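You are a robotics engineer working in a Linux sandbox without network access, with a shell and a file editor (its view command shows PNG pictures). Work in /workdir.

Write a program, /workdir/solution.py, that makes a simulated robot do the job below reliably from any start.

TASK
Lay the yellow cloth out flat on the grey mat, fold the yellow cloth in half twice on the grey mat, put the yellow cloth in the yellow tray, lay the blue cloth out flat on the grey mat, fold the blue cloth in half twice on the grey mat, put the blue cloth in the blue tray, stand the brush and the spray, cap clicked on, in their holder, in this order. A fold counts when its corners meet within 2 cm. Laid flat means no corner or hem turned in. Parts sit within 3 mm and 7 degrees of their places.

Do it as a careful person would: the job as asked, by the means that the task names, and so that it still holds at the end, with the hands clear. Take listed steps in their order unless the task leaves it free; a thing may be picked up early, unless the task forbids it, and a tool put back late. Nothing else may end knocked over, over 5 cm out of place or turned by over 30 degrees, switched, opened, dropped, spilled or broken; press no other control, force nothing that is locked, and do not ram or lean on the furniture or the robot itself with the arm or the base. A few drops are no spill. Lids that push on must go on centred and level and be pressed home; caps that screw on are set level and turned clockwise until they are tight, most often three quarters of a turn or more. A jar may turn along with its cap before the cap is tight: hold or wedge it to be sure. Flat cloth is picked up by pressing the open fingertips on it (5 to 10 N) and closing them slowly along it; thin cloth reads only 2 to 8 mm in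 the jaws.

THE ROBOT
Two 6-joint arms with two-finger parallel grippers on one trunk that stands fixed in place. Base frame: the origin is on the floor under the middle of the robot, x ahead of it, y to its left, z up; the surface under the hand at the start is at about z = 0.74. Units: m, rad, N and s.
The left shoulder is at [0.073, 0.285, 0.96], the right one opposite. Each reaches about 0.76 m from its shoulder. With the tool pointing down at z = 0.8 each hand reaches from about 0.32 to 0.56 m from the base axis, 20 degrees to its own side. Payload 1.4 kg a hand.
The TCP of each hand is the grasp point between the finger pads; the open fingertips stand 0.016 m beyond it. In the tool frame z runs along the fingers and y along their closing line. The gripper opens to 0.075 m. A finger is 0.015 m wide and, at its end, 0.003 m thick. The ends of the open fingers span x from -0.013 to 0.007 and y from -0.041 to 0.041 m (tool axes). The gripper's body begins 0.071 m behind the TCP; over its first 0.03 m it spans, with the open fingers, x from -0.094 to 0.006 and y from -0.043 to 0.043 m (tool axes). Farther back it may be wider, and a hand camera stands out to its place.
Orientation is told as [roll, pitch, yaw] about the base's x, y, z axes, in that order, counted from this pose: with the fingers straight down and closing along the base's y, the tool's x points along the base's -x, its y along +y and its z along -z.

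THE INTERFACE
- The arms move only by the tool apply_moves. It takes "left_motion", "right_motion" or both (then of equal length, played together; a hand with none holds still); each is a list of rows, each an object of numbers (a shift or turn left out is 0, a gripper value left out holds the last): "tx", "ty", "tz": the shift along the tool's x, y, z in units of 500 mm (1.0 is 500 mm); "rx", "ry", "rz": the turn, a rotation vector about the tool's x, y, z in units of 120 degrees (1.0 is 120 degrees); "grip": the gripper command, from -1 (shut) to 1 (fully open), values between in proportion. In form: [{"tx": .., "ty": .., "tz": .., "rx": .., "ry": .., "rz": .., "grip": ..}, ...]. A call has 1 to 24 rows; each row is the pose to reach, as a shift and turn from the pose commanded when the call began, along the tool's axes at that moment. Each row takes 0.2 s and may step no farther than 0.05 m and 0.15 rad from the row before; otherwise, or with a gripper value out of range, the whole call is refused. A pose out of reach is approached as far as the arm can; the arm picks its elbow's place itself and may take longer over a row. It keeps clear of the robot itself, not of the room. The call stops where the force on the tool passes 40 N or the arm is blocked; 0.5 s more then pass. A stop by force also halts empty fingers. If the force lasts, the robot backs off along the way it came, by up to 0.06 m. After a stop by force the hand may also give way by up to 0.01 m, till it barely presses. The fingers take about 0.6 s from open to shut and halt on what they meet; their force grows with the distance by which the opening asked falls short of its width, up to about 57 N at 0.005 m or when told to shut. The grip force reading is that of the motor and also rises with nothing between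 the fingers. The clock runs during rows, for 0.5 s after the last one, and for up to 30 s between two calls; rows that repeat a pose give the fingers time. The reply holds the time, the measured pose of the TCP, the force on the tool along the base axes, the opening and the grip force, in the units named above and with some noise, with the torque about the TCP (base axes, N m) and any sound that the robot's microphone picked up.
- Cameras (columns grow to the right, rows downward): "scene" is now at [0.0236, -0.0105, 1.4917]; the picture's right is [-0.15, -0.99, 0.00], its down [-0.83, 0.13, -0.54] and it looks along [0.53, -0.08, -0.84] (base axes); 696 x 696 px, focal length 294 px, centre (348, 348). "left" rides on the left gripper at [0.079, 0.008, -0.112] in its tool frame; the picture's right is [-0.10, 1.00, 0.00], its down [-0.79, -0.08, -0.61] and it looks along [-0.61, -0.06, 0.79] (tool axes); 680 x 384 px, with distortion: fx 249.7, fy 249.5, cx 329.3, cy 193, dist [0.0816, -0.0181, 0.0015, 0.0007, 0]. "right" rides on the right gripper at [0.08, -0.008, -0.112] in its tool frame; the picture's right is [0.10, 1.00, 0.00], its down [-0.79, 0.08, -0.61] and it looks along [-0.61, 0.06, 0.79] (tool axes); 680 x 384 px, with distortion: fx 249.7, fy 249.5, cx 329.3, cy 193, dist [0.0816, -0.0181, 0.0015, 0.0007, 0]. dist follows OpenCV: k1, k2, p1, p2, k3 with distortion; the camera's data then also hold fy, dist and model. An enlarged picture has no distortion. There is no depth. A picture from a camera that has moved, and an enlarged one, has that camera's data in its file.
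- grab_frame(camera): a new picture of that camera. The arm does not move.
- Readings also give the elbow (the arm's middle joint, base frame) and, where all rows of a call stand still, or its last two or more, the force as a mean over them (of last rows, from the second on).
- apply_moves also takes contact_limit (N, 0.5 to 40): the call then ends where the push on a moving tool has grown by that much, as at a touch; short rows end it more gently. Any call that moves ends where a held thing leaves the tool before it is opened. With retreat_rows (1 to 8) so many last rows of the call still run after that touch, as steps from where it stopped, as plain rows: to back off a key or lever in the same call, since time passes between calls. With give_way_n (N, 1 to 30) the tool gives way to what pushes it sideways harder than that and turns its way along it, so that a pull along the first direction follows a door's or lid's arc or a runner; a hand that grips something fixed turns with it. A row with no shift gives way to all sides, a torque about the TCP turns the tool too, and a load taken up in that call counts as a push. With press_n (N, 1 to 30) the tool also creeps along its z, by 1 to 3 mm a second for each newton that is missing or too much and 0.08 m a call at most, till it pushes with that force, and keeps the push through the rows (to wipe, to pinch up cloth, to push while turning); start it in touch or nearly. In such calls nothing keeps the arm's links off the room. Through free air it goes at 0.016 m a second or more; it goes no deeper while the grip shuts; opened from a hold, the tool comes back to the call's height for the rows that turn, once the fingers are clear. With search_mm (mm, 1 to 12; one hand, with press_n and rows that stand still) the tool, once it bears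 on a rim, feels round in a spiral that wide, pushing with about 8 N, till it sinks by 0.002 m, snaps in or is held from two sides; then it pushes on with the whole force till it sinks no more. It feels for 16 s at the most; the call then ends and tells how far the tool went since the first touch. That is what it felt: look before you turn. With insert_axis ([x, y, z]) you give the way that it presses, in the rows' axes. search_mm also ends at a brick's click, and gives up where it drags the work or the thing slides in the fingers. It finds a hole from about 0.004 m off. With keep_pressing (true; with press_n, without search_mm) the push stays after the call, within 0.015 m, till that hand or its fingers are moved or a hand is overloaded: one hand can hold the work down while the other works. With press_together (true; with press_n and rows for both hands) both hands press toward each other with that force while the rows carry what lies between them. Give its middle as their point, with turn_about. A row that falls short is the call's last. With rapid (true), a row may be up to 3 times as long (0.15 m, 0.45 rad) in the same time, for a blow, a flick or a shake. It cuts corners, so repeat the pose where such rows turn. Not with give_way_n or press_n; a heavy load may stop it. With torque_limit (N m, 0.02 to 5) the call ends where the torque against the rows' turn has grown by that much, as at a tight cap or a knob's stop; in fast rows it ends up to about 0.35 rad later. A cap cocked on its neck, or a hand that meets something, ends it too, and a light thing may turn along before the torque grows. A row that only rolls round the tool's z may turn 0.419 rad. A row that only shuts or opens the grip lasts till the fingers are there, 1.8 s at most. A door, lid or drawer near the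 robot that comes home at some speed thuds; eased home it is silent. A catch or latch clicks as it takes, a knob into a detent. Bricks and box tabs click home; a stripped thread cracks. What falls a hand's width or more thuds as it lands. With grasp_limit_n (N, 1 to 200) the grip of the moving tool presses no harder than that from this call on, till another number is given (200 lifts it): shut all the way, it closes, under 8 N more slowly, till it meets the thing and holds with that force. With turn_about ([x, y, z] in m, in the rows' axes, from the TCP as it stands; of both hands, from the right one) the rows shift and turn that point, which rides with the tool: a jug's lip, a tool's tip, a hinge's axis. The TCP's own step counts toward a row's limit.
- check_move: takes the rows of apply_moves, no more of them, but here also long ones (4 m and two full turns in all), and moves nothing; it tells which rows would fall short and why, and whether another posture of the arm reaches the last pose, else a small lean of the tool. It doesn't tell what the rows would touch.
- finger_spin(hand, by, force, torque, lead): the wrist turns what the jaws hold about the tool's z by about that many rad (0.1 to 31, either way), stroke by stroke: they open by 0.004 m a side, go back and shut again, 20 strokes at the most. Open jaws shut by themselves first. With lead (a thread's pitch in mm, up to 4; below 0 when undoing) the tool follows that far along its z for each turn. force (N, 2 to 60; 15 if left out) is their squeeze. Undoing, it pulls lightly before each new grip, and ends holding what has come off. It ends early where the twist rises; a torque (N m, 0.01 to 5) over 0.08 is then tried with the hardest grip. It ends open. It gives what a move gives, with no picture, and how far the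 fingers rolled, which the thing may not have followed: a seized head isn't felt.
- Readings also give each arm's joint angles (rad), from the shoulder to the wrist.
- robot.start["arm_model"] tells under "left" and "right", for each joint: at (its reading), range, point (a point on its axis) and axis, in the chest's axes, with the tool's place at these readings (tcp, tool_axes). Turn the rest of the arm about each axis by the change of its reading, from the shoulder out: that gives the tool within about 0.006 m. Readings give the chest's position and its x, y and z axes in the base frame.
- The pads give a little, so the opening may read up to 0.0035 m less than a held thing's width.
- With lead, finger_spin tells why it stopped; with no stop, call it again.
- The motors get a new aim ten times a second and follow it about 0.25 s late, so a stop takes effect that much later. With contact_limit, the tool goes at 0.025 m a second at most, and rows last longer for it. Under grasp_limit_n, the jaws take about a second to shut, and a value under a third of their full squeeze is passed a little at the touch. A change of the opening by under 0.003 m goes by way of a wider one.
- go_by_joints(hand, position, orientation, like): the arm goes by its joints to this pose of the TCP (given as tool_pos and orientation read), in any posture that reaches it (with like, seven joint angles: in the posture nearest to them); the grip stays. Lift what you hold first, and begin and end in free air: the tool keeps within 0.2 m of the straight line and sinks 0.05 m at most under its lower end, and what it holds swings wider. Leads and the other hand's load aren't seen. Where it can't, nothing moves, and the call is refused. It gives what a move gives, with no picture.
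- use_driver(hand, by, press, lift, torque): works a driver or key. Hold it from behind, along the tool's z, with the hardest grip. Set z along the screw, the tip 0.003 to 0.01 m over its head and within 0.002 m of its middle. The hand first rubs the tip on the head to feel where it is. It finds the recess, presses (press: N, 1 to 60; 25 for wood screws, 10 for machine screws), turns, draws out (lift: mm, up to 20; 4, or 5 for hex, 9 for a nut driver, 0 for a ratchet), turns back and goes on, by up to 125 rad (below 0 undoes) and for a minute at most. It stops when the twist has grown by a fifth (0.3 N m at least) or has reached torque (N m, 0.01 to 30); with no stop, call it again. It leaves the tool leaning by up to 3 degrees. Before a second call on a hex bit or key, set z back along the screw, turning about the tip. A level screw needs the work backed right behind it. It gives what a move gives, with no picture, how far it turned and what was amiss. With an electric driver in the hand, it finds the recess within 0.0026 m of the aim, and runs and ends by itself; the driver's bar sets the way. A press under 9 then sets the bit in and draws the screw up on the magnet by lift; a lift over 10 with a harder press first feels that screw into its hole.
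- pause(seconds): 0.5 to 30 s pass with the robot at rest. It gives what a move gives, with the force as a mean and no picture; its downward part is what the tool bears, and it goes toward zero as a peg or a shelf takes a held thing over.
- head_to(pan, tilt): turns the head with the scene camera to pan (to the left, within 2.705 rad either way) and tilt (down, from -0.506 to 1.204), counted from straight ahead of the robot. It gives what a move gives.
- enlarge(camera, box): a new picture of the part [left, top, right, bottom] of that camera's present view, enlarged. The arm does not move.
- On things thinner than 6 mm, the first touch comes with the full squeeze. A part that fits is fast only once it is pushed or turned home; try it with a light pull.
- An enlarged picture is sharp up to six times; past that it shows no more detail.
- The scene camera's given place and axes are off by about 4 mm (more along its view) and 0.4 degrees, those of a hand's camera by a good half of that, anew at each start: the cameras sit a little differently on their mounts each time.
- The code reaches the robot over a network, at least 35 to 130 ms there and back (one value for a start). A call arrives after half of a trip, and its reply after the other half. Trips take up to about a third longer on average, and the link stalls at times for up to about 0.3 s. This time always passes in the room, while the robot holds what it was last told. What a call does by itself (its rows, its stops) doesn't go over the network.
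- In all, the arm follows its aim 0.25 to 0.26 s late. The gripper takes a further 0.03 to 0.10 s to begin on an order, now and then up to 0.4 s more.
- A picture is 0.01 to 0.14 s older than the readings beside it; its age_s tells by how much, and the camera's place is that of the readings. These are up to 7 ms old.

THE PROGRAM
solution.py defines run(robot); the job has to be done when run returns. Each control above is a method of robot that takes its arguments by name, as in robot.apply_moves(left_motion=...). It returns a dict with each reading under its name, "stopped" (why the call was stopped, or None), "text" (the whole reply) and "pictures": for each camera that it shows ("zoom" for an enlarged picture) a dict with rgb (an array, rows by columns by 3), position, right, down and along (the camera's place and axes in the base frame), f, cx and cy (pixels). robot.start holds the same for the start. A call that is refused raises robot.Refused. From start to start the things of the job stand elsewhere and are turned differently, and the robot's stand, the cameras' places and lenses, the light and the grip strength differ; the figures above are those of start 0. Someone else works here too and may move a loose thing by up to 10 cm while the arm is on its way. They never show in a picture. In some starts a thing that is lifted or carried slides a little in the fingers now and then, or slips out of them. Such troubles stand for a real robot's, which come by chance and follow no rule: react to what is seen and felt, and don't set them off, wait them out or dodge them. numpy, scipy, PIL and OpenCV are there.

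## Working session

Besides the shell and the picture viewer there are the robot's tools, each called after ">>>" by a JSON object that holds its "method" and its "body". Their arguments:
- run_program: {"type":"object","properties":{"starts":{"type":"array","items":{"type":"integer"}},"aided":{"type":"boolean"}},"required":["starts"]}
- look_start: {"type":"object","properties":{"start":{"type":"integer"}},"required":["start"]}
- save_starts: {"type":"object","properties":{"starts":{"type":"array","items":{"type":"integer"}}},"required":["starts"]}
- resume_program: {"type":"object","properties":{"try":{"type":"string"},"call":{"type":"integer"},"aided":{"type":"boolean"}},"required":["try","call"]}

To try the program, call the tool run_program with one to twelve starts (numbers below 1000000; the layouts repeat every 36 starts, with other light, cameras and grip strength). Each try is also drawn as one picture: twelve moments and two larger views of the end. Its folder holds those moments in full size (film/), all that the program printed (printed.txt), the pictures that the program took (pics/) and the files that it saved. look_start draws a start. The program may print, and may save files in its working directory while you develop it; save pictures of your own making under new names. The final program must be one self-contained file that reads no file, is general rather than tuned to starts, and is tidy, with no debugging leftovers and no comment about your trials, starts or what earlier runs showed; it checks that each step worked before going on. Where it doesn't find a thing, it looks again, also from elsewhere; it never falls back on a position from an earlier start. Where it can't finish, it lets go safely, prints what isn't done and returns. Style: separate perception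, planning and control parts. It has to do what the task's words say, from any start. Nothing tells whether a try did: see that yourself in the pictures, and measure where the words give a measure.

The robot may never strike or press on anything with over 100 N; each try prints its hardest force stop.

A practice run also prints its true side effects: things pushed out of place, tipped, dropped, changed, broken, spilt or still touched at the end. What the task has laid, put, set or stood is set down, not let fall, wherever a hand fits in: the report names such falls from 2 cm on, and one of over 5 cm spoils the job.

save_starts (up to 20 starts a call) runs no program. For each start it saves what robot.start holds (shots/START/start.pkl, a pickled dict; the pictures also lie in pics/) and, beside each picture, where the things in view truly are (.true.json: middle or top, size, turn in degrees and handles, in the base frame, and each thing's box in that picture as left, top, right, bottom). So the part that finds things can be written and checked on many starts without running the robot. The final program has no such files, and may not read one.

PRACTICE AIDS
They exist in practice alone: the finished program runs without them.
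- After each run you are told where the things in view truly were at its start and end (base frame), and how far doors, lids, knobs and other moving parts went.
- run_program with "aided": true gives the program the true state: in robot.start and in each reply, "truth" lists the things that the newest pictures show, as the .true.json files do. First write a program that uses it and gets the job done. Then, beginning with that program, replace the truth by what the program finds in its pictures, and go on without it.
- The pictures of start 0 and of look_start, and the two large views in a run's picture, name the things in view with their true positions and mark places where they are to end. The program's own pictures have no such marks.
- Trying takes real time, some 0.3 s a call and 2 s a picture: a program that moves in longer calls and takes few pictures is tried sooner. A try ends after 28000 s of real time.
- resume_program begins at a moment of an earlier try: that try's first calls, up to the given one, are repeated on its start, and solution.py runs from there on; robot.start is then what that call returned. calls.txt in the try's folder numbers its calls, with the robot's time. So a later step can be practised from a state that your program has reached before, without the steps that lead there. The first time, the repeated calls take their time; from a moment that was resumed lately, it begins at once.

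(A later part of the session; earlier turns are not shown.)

```bash
cd /workdir && cat src/70_clothhands.py src/80_clothjob.py
```

```text
# ----------------------------------------------------------------------------
# Control: pinching, carrying and smoothing cloth
# ----------------------------------------------------------------------------

class ClothHands(Hands):
    """Carries out the plans for a cloth. Each ends with the hands parked, and tells whether the cloth was handled."""

    EMPTY = 0.0005  # the most that jaws read which have shut on nothing
    SMOOTHING, PINCHING = 4.0, 7.0  # how hard the fingertips press
    SHUT, OPEN = np.linspace(1, 0, 10)[1:], np.linspace(0, 1, 9)[1:]
    SWEEP, TOP = 0.014, 0.02
    SQUEEZE = 50.0

    def __init__(self, motion, cameras, room, colour, undisturbed):
        super().__init__(motion, cameras, room)
        self.colour, self.undisturbed = colour, undisturbed

    def reach(self, pinches, share=1.0):
        """Whether the hands have got above these pinches, so far open, with the cloth still lying as it was seen."""
        return self.approach({hand: pinch.pose(0.04, share * pinch.opening) for hand, pinch in pinches.items()},
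                             {hand: share * pinch.opening for hand, pinch in pinches.items()}) and self.undisturbed()

    def land(self, poses, force):
        above = {hand: pose.moved(0.008 * UP) for hand, pose in poses.items()}
        self.motion.move(by_hand([above]), speed=0.15)
        self.motion.settle(above, reach=0.002, turn=0.008, tries=2)
        leads = self.motion.press(poses, force)
        DBG(' landed', force, STATE(self.motion, poses), 'miss', [((self.motion.pose(h).tip - p.tip)[:2] * 1e3).round(1).tolist() for h, p in poses.items()])
        return leads

    def pressed_pose(self, hand, pose, lead):
        return self.motion.arms[hand].reading_for(pose).led(lead)

    def stroke(self, pinches, leads, floor, shares):
        """Take the pressed jaws through these shares of their opening. The hand trembles, so that the rows keep their pace."""
        step, rows = shares[1] - shares[0], {hand: [] for hand in pinches}
        for (hand, pinch), (k, share) in itertools.product(pinches.items(), enumerate(shares)):
            pose = self.pressed_pose(hand, pinch.pose(floor, pinch.opening * np.clip(share + step / 2, 0, 1)), leads[hand])
            shift = 0.001 * (k % 2) * along(pinch.yaw) - np.sign(step) * min(0.007, 0.0035 * (k + 1)) * pinch.drift
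            rows[hand].append((pose.moved(np.r_[shift, 0.0]), pinch.opening * share))
        self.motion.play(rows, persist=True, grasp_limit_n=FREE_GRIP)

    def holds(self, hand):
        return self.motion.width(hand) > self.EMPTY

    def squeeze(self, hands):
        """Tighten jaws that have halted on a loose pleat."""
        loose = [hand for hand in hands if self.motion.squeeze(hand) < 0.7 * self.SQUEEZE and self.holds(hand)]
        if loose:
            self.motion.grip(dict.fromkeys(loose, 0.0), grasp_limit_n=self.SQUEEZE)
            DBG(' squeezed', STATE(self.motion, hands))

    def pinch(self, pinches, floor=0.001):
        """Whether each hand has got hold of the cloth. One that has not smooths it out again, and tries harder and wider."""
        missed, leads = pinches, {}
        force = self.SMOOTHING if any(pinch.opening == SKIM_OPENING for pinch in pinches.values()) else self.PINCHING
        for more, least in ((0.0, 0.037), (3.0, NARROW_OPENING), (8.0, NARROW_OPENING)):
            leads.update(self.land({hand: pinch.pose(floor) for hand, pinch in missed.items()}, force + more))
            SNAP(self, missed, 'landed')
            self.stroke(missed, leads, floor, self.SHUT)
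            DBG(' closed', STATE(self.motion, missed))
            self.squeeze(missed)
            SNAP(self, missed, 'closed')
            missed = {hand: replace(pinch, opening=max(pinch.opening, least)) for hand, pinch in missed.items() if not self.holds(hand)}
            if not missed:
                return True
            self.stroke(missed if more < 8.0 else pinches, leads, floor, self.OPEN)
        return False

    def carry(self, way, speed):
        self.motion.move(by_hand(way), speed=speed, persist=True)
        DBG(' carried', STATE(self.motion, way[0]))

    def gap(self):
        return norm(self.motion.pose("left").tip - self.motion.pose("right").tip)

    def let_go(self, poses, opening):
        self.motion.settle(poses, reach=0.004, turn=0.05, tries=1)
        SNAP(self, poses, 'down')
        self.motion.grip(dict.fromkeys(poses, opening))

    def spread(self, pinches, onward):
        """Set the held hem down, sweeping back so that it points outward, and open the jaws along the table."""
        motion, ahead, back = self.motion, np.r_[onward, 0.0], self.SWEEP + 0.009
        down = {hand: pinch.pose(0.001, 0.0).moved(-back * ahead) for hand, pinch in pinches.items()}
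        top = {hand: pose.moved(self.TOP * UP + self.SWEEP * ahead) for hand, pose in down.items()}
        self.carry([{hand: pose.moved(0.006 * UP) for hand, pose in top.items()}], 0.12)
        motion.settle(top, reach=0.003, turn=0.015, tries=2)
        SNAP(self, pinches, 'top')
        low = {hand: pose.moved(0.004 * UP) for hand, pose in down.items()}
        motion.move({hand: [pose.moved(-0.006 * ahead)] for hand, pose in low.items()}, speed=0.05, persist=True,
                    leads={hand: Pose(motion.lead(hand).p * UP, motion.lead(hand).R) for hand in pinches})
        motion.settle(low, reach=0.005, turn=0.012, tries=1)
        leads = {hand: Pose(lead.p + ahead * (0.005 - lead.p @ ahead), lead.R)
                 for hand, lead in motion.press(down, self.SMOOTHING).items()}
        DBG(' pressed', STATE(motion, pinches))
        SNAP(self, pinches, 'pressed')
        rows = {hand: [(self.pressed_pose(hand, pinch.pose(0.001, pinch.opening * np.clip((k - 1) / 8, 0, 1)), leads[hand])
                        .moved(-back * ahead * max(0.0, 1 - (k + 1) / 4)), pinch.opening * np.clip((k - 2) / 8, 0, 1))
                       for k in range(11)] for hand, pinch in pinches.items()}
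        if motion.play(rows, persist=True):
            motion.move(by_hand([top]), speed=0.05, openings=dict.fromkeys(pinches, 0.025), persist=True)
        DBG(' spread', STATE(motion, pinches), [round(1e3 * (p.pose(0.001).tip - motion.pose(h).tip) @ ahead) for h, p in pinches.items()])
        SNAP(self, pinches, 'spread')

    def taut_gap(self, plan):
        """Take the hands apart till the cloth holds them back. Returns the gap between them."""
        gap = plan.grasp.gap
        while gap < min(plan.grasp.widest, self.gap()) and all(map(self.holds, HANDS)):
            way = plain_way_down(self.room, plan, gap + 3 * TAUT)
            if not way:
                break
            self.carry(way[:1], 0.15)
            gap += 2 * TAUT
        return min(gap + 0.004, self.gap() - 0.002)

    def hang(self, plan):
        held = self.reach(plan.pinches) and self.pinch(plan.pinches)
        if held:
            self.carry(plan.way, 0.18)
            gaps = np.linspace(self.taut_gap(plan), plan.grasp.gap, 3)
            DBG(' gap', gaps.round(3))
            AIR(self)
            way, pinches = next(filter(None, (plan_laying(self.room, plan, gap) for gap in gaps)))
            self.carry(way, 0.16)
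            if pinches:
                self.spread(pinches, plan.onward)
            else:
                self.let_go(way[-1], 0.025)
        self.withdraw(plan.pinches)
        return held

    def wipe(self, pinches, floor=0.001):
        """Set the shut fingertips on the cloth and open them along it."""
        reached = self.reach(pinches, 0.0)
        if reached:
            leads = self.land({hand: pinch.pose(floor, 0.0) for hand, pinch in pinches.items()}, self.SMOOTHING)
            SNAP(self, pinches, 'unwiped')
            self.stroke(pinches, leads, floor, self.OPEN)
            DBG(' wiped', STATE(self.motion, pinches), [p.place.round(3) for p in pinches.values()])
            SNAP(self, pinches, 'wiped')
        self.withdraw(pinches)
        return reached

    def withdraw(self, hands):
        self.park(hands, 0.05)
        for hand in hands:
            self.unsnag(hand)

    def unsnag(self, hand):
        """Strip the cloth off a fingertip of a parked hand, if it has caught on one."""
        other, = set(HANDS) - {hand}
        for _ in range(5):
            if not hangs_from(self.cameras.whole(hand), self.colour, self.motion.pose(hand).tip):
                return
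            DBG(' SNAGGED', hand)
            plan = self.room.plan(plan_unsnag, hand)
            if plan:
                self.carry(plan.way, 0.15)
                if self.approach({other: plan.pinches[other].pose(0.05)}, {other: 0.02}):
                    self.land({other: plan.pinches[other].pose(0.001)}, 2 * self.PINCHING)
                SNAP(self, HANDS, 'unsnag')
                self.carry([{hand: plan.pinches[hand].pose(0.17).moved(np.r_[0.03 * plan.onward, 0.0])}], 0.1)
                SNAP(self, HANDS, 'unsnag')
                self.park(HANDS, 0.05)
        raise Failed(f"the {self.colour} cloth is caught on the {hand} hand")

    def drag(self, plan, speed=0.15, floor=0.001):
        held = self.reach(plan.pinches) and self.pinch(plan.pinches, floor)
        if held:
            self.carry(plan.way, speed)
            self.let_go(plan.way[-1], 0.025)
        self.withdraw(plan.pinches)
        return held

    def fold(self, plan, floor=0.001):
        held = self.reach(plan.pinches) and self.pinch(plan.pinches, floor)
        if held:
            *down, clear, beyond = plan.way
            self.carry(down, 0.11)
            self.let_go(down[-1], 0.018)
            self.carry([clear], 0.06)
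            self.motion.settle(clear, reach=0.003, turn=0.05, tries=1)
            self.carry([beyond], 0.06)
            SNAP(self, plan.pinches, 'free')
        self.withdraw(plan.pinches)
        return held

    def push(self, poses, shifts):
        """Press the fingertips on the cloth at these poses, take them on by these shifts, and lift them."""
        motion, rows, count = self.motion, {}, 4 + int(max(map(norm, shifts.values())) / 0.008)
        self.land(poses, self.SMOOTHING)
        SNAP(self, poses, 'unpushed')
        for hand, pose in poses.items():
            arm, shift, start = motion.arms[hand], np.r_[shifts[hand], 0.0], motion.command[hand]
            end = arm.overcoming(arm.reading_for(pose), arm.reading_for(pose.moved(shift)))
            end = end.led(arm.give(pose, self.SMOOTHING * (0.8 * unit(shift) - 1.5 * UP))) if shift.any() else start
            rows[hand] = [(start.towards(end, min(1.0, (k + 1) / count)), motion.opening[hand]) for k in range(count + 1)]
        motion.play(rows, persist=True)
        DBG(' slid', STATE(motion, poses), [((motion.pose(h).tip - p.tip)[:2] * 1e3).round().tolist() for h, p in poses.items()], [(d * 1e3).round().tolist() for d in shifts.values()])
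        SNAP(self, poses, 'pushed')
        motion.move({hand: [motion.pose(hand).moved(0.012 * UP)] for hand in poses}, speed=0.1, persist=True)

    def slide(self, plan):
        reached = self.reach(plan.pinches)
        if reached:
            self.push({hand: pinch.pose(0.001) for hand, pinch in plan.pinches.items()}, plan.shifts)
        self.withdraw(plan.pinches)
        return reached


# ----------------------------------------------------------------------------
# The job: one cloth
# ----------------------------------------------------------------------------

LOOSE, FLAT, HALVED, QUARTERED, STOWED = range(5)


class ClothJob:
    """Lays one cloth flat, folds it twice and puts it into its tray, looking at it after every action."""

    ACTIONS = 60
    STATES = ("is not laid flat", "is not folded", "is folded only once", "is not in its tray")
    GOOD_HEM, POOR_HEM = 0.4, -0.6
    BLUNT, TIP = 0.009, 0.025  # the most that is missing of a corner that arches, and of one whose tip alone is turned in
    MOST_TURNS = 3

    def __init__(self, motion, cameras, room, colour, side):
        self.cameras, self.room, self.colour, self.side, self.trays = cameras, room, colour, side, room.trays
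        self.hands = ClothHands(motion, cameras, room, colour, self.undisturbed)
        self.overview = self.tray = self.cloth = self.quad = None
        self.empty = None  # a picture of the tray from before the cloth was put into it
        self.state = LOOSE
        self.spine = self.crease = None  # the directions in which the first and the second fold lie
        self.held = np.zeros(2)  # the direction of the edge last held, the longer the less it is worth holding again
        self.layings = []  # the ways in which the cloth has been laid down since it was last spread
        self.tried = Counter()  # remedies since it was last laid down
        self.fresh, self.drawn_corners = True, []
        self.free_hem = None  # the direction of the hem to hang it by, when it has been turned over
        self.turns, self.smoothings = 0, 0  # how often it has been turned over, and hung from lying spread since
        self.last = "heap"  #DEV

    def survey(self):
        return self.cameras.scene(self.room.mat.place([[-0.22, -0.2 * self.side], [0.26, 0.45 * self.side]]))

    def find_tray(self):
        self.overview = self.survey()
        if not (self.tray and tray_is_at(self.overview, self.colour, self.tray)):
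            self.tray = find_tray(self.overview, self.colour) or self.cameras.glance(lambda view: find_tray(view, self.colour))
            if not self.tray:
                raise Failed(f"the {self.colour} tray was not found")
            self.room.things[self.colour + " tray"] = rim_balls(self.tray)
            self.trays[self.colour], self.empty = self.tray, None
            DBG(' TRAY', self.colour, self.room.mat.offset(self.tray.middle).round(3), np.degrees(self.tray.yaw).round())

    def tray_view(self):
        return self.cameras.scene(self.tray.middle, TRAY_HALF + 0.02)

    def look(self):
        self.find_tray()
        cloth = find_cloth(self.overview, self.colour, self.tray)
        if cloth is None and self.state != QUARTERED:
            cloth = self.cameras.glance(lambda view: find_cloth(view, self.colour, self.tray))
        if cloth:
            cloth = find_cloth(self.cameras.scene(cloth.outline[::10], 0.02, 0.02), self.colour, self.tray) or cloth
        elif self.empty:
            cloth = find_stowed_cloth(self.empty, self.tray_view(), self.colour)
        self.cloth, self.quad = cloth, cloth and Quad(cloth)
        SEEN(self, self.last)  #DEV

    def undisturbed(self):
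        now = self.survey()
        if has_moved(self.overview, now, self.colour): DBG(' DISTURBED'); SAVE('before', self.overview); SAVE('moved', now)  #DEV
        return not has_moved(self.overview, now, self.colour)

    def assess(self):
        """How far the job has got: a step on from before, as far as before, or back at the start."""
        cloth, quad = self.cloth, self.quad
        if self.state == QUARTERED and (cloth is None or is_stowed(cloth, self.tray)):
            return STOWED
        if cloth is None:
            raise Failed(f"the {self.colour} cloth was not found")
        beyond = overhang(self.room.mat, cloth.outline)
        if self.state >= HALVED and self.crease is not None and is_quartered(quad, self.spine, self.crease):
            return QUARTERED
        if self.state >= FLAT and self.spine is not None and is_halved(quad, self.spine) and beyond < 0.02:
            return HALVED
        return FLAT if self.is_flat() and beyond < 0.002 else LOOSE

    def corner_key(self, k):
        return tuple(self.quad.corners[k] > self.quad.middle)

    def bad_corners(self):
        """The corners that may be turned in, the worst first. One that stays a little blunt when wiped only arches."""
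        gaps, blunt = self.quad.corner_gaps, self.BLUNT * (1 if self.turns < self.MOST_TURNS else 2)
        return [k for k in np.argsort(-gaps) if not self.cloth.tip(self.quad.corners[k])
                and not (gaps[k] < blunt and self.tried[plan_corner_wipe, self.corner_key(k)])]

    def is_flat(self):
        return has_full_size(self.cloth, self.quad) and not self.bad_corners()

    def remedy(self, key, most, planner, action, *arguments):
        """Plan and do something that leaves the cloth lying, at most so many times. Returns whether it was tried."""
        plan = self.tried[planner, key] < most and self.room.plan(planner, self.cloth, self.quad, *arguments)
        if plan:
            self.last = planner.__name__[5:]  #DEV
            self.tried[planner, key] += 1
            action(plan)
        return bool(plan)

    def shift(self):
        return self.remedy(None, 4, plan_shift, self.hands.slide)

    def stretch(self):
        """Draw a pleat out, as long as that makes the cloth larger."""
        return self.remedy(round(self.cloth.area / 0.002), 1, plan_stretch, self.hands.slide)

    def mend_corner(self, k):
        """Pull a rumpled corner out, or wipe a tip open that is turned up; pull too where there is no way to wipe."""
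        key = self.corner_key(k)
        pull, wipe = (key, 1, plan_corner_pull, self.hands.slide, k), (key, 1, plan_corner_wipe, self.hands.wipe, k)
        if self.quad.corner_gaps[k] > self.TIP and self.remedy(*pull) or self.remedy(*wipe):
            return True
        self.tried[plan_corner_wipe, key] += 1
        return self.tried[plan_corner_wipe, key] == 1 and self.remedy(*pull)

    def mend_corners(self, corners):
        return any(map(self.mend_corner, corners))

    def turn_over(self):
        """Lay the cloth on its other face, where a tip that is turned under can be wiped. Returns whether that is due."""
        bad = self.bad_corners()
        if not bad or self.tried["missed"] > 1 or self.smoothings < 2 and self.quad.corner_gaps[bad[0]] > self.TIP:
            return False
        plans = (plan_hang(self.room, self.cloth, hem_grasp(self.quad.hem((bad[0] + k) % 4, self.cloth)), True) for k in (1, 2))
        _, plan = min(filter(None, plans), key=lambda option: option[0], default=(None, None))
        if plan and self.lay(plan, "turn"):
            self.free_hem, self.turns, self.smoothings = -plan.onward, self.turns + 1, 0
        return bool(plan)

    def lay(self, plan, how, held=(0.0, 0.0)):
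        """Whether the hands have hung the cloth and laid it down by this plan."""
        done = self.hands.hang(plan)
        if done:
            self.laid(how, held)
        else:
            self.tried["missed"] += 1
        return done

    def laid(self, how, held=(0.0, 0.0)):
        self.last = how  #DEV
        self.fresh, self.free_hem = False, None
        self.layings.append(how)
        self.held = np.asarray(held)
        self.tried.clear()

    def hang(self, least, hems=None):
        """Hang the cloth by its likeliest hem, rather another than the last times. Returns whether one is good enough."""
        def repeats(hem):
            return max(0.0, norm(self.held) + 2 * self.held @ left_of(unit(hem.ends[0] - hem.ends[1]))) / 3

        best = None
        hems = hems or self.cloth.hems() + [self.quad.hem(k, self.cloth) for k in range(4) if self.cloth.area > LAYERED_AREA]
        for score, hem in sorted(((hem.score - 0.6 * repeats(hem), hem) for hem in hems), key=lambda pair: -pair[0])[:6]:
            if score < least or self.tried["missed"] > 2 or best and -3 * score > best[0]:
                break
            cost, plan = plan_hang(self.room, self.cloth, hem_grasp(hem)) or (np.inf, None)
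            DBG(' hem', hem.ends.round(3).tolist(), round(score, 2), round(cost, 2), plan and (plan.onward[0], plan.ramp))
            if plan and (best is None or cost - 3 * score < best[0]):
                best = cost - 3 * score, plan, hem
        if best:
            _, plan, hem = best
            if not self.lay(plan, "hang", plan.onward * (min(repeats(hem), 1.0) + 1)):
                self.held = 2 * left_of(unit(hem.ends[0] - hem.ends[1]))
        return bool(best)

    def skim(self):
        """Hang the cloth by two places of its top layer, so that the others fall open. Returns whether there was a way to."""
        grasps = skim_grasps(self.cloth, self.held)[:8] if self.tried["missed"] < 2 else []
        plans = ((score, plan_hang(self.room, self.cloth, grasp)) for score, grasp in grasps)
        plans = list(itertools.islice(((plan[0] - 40 * score, plan[1]) for score, plan in plans if plan), 2))
        if plans:
            _, plan = min(plans, key=lambda option: option[0])
            DBG(' skim', plan.grasp.places.round(3).tolist(), round(plan.grasp.gap, 3), plan.onward[0], plan.ramp, len(grasps))
            self.lay(plan, "skim", plan.onward)
        return bool(plans)

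    def drag(self):
        """Draw the cloth onto the mat, first lifting it off a tray that it would tow along. Returns whether there was a way to."""
        things = [balls[0, :2] for name, balls in self.room.things.items() if name in (BRUSH.name, SPRAY.name, CAP.name)]
        trays = [tray for tray in self.trays.values() if contact(self.cloth, tray) is not None]
        plan = (trays and self.room.plan(plan_unhook, self.cloth, trays[0])
                or self.room.plan(plan_opening_drag, self.cloth, things, self.drawn_corners[-2:]))
        if plan:
            (hand, pinch), = plan.pinches.items()
            DBG(' drag', 'unhook' * bool(trays), hand, pinch.place.round(3), plan.way[-1][hand].tip.round(3), len(plan.way))
            self.drawn_corners.append(pinch.place)
            if self.hands.drag(plan):
                self.laid("drag")
                self.drawn_corners.append(plan.way[-1][hand].tip[:2])
        return bool(plan)

    def smooth(self):
        """Do the next thing for a cloth that lies spread. Returns whether there is any."""
        self.layings.clear()
        beyond = overhang(self.room.mat, self.cloth.outline)
        astray = beyond > 0.03 or beyond > 0.002 and abs(skew_of(self.quad, self.room.mat)) > 0.3
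        return (astray and (self.rehang(self.GOOD_HEM) or self.shift())
                or self.quad.lengths.min() < 0.243 and self.stretch()
                or self.quad.lengths.min() < 0.232 and self.smoothings < 3 and self.rehang(self.POOR_HEM)
                or self.mend_corners(self.bad_corners())
                or beyond >= 0.002 and self.is_flat() and self.shift()
                or self.turn_over()
                or self.rehang(self.POOR_HEM))

    def rehang(self, least):
        hung = self.hang(least)
        self.smoothings += hung
        return hung

    def untangle(self):
        """Do the next thing for a cloth that lies in a heap or in several layers. Returns whether there is any."""
        def run_of(how):
            return len(list(itertools.takewhile(how.__eq__, reversed(self.layings))))

        astray = self.fresh or norm(self.cloth.middle - self.room.mat.middle) > 0.17
        return (self.cloth.area < SPREAD_AREA and (astray or run_of("skim") > 3) and self.drag()
                or self.cloth.area > LAYERED_AREA and self.hang(self.POOR_HEM - 0.3 + 0.3 * run_of("hang"))
                or self.skim() or run_of("drag") < 2 and self.drag() or self.hang(-np.inf) or self.drag())

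    def finish_turn(self):
        """Hang a cloth that has just been turned over by its free hem. Returns whether that is due."""
        if self.free_hem is None or self.cloth.area < LAYERED_AREA:
            return False
        k = self.quad.facing(self.free_hem)
        return (self.mend_corners([j for j in self.bad_corners() if (j - k) % 4 < 2])
                or self.hang(-np.inf, [self.quad.hem(k, self.cloth)]))

    def flatten(self):
        if not (self.finish_turn() or is_spread(self.cloth, self.quad) and self.smooth() or self.untangle()):
            raise Failed(f"the hands have no way to the {self.colour} cloth")
        self.spine = self.crease = None

    def halve(self):
        plan = self.room.plan(plan_first_fold, self.cloth, self.quad, self.tray)
        if not plan:
            return self.flatten()
        DBG(' fold1', np.degrees(heading(plan.onward)).round(), {h: (p.place.round(3).tolist(), round(float(p.lean), 1)) for h, p in plan.pinches.items()})
        if self.hands.fold(plan):
            self.laid("fold", 3 * plan.onward)
            self.last = "fold1"  #DEV
            self.spine = plan.onward

    def quarter(self):
        plans = self.room.plan(plan_second_fold, np.roll(self.quad.corners, -self.quad.facing(self.spine), 0), self.tray)
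        if not plans:
            return self.flatten()
        _, plan, wipe = plans
        DBG(' fold2', np.degrees(heading(plan.onward)).round(), {h: (p.place.round(3).tolist(), round(float(p.lean), 1)) for h, p in plan.pinches.items()}, bool(wipe))
        if self.hands.fold(plan, 0.002):
            self.laid("fold", -3 * plan.onward)
            self.last = "over"  #DEV
            self.crease = -plan.onward
            self.look()  #DEV
            self.last = "fold2"  #DEV
            if wipe:
                self.hands.wipe(wipe, 0.003)

    def stow(self):
        k = int(np.argmax(self.quad.corners @ (self.spine + self.crease)))
        inward = self.quad.inward(k)
        corner = self.cloth.outline[(self.cloth.outline @ inward).argmin()]
        plan = self.room.plan(plan_stow, corner, inward, self.tray)
        if not plan:
            return self.flatten()
        self.last = "stowed"  #DEV
        self.empty = self.tray_view()
        SAVE('empty', self.empty)
        self.hands.drag(plan, 0.1, 0.003)

    def do(self):
        for _ in range(self.ACTIONS):
            self.look()
            self.state = self.assess()
            DBG('STATE', self.state)
            if self.state == STOWED:
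                return
            DEV_HOOK(self)  #DEV
            (self.flatten, self.halve, self.quarter, self.stow)[self.state]()
        raise Failed(f"the {self.colour} cloth {self.STATES[self.state]}")
```

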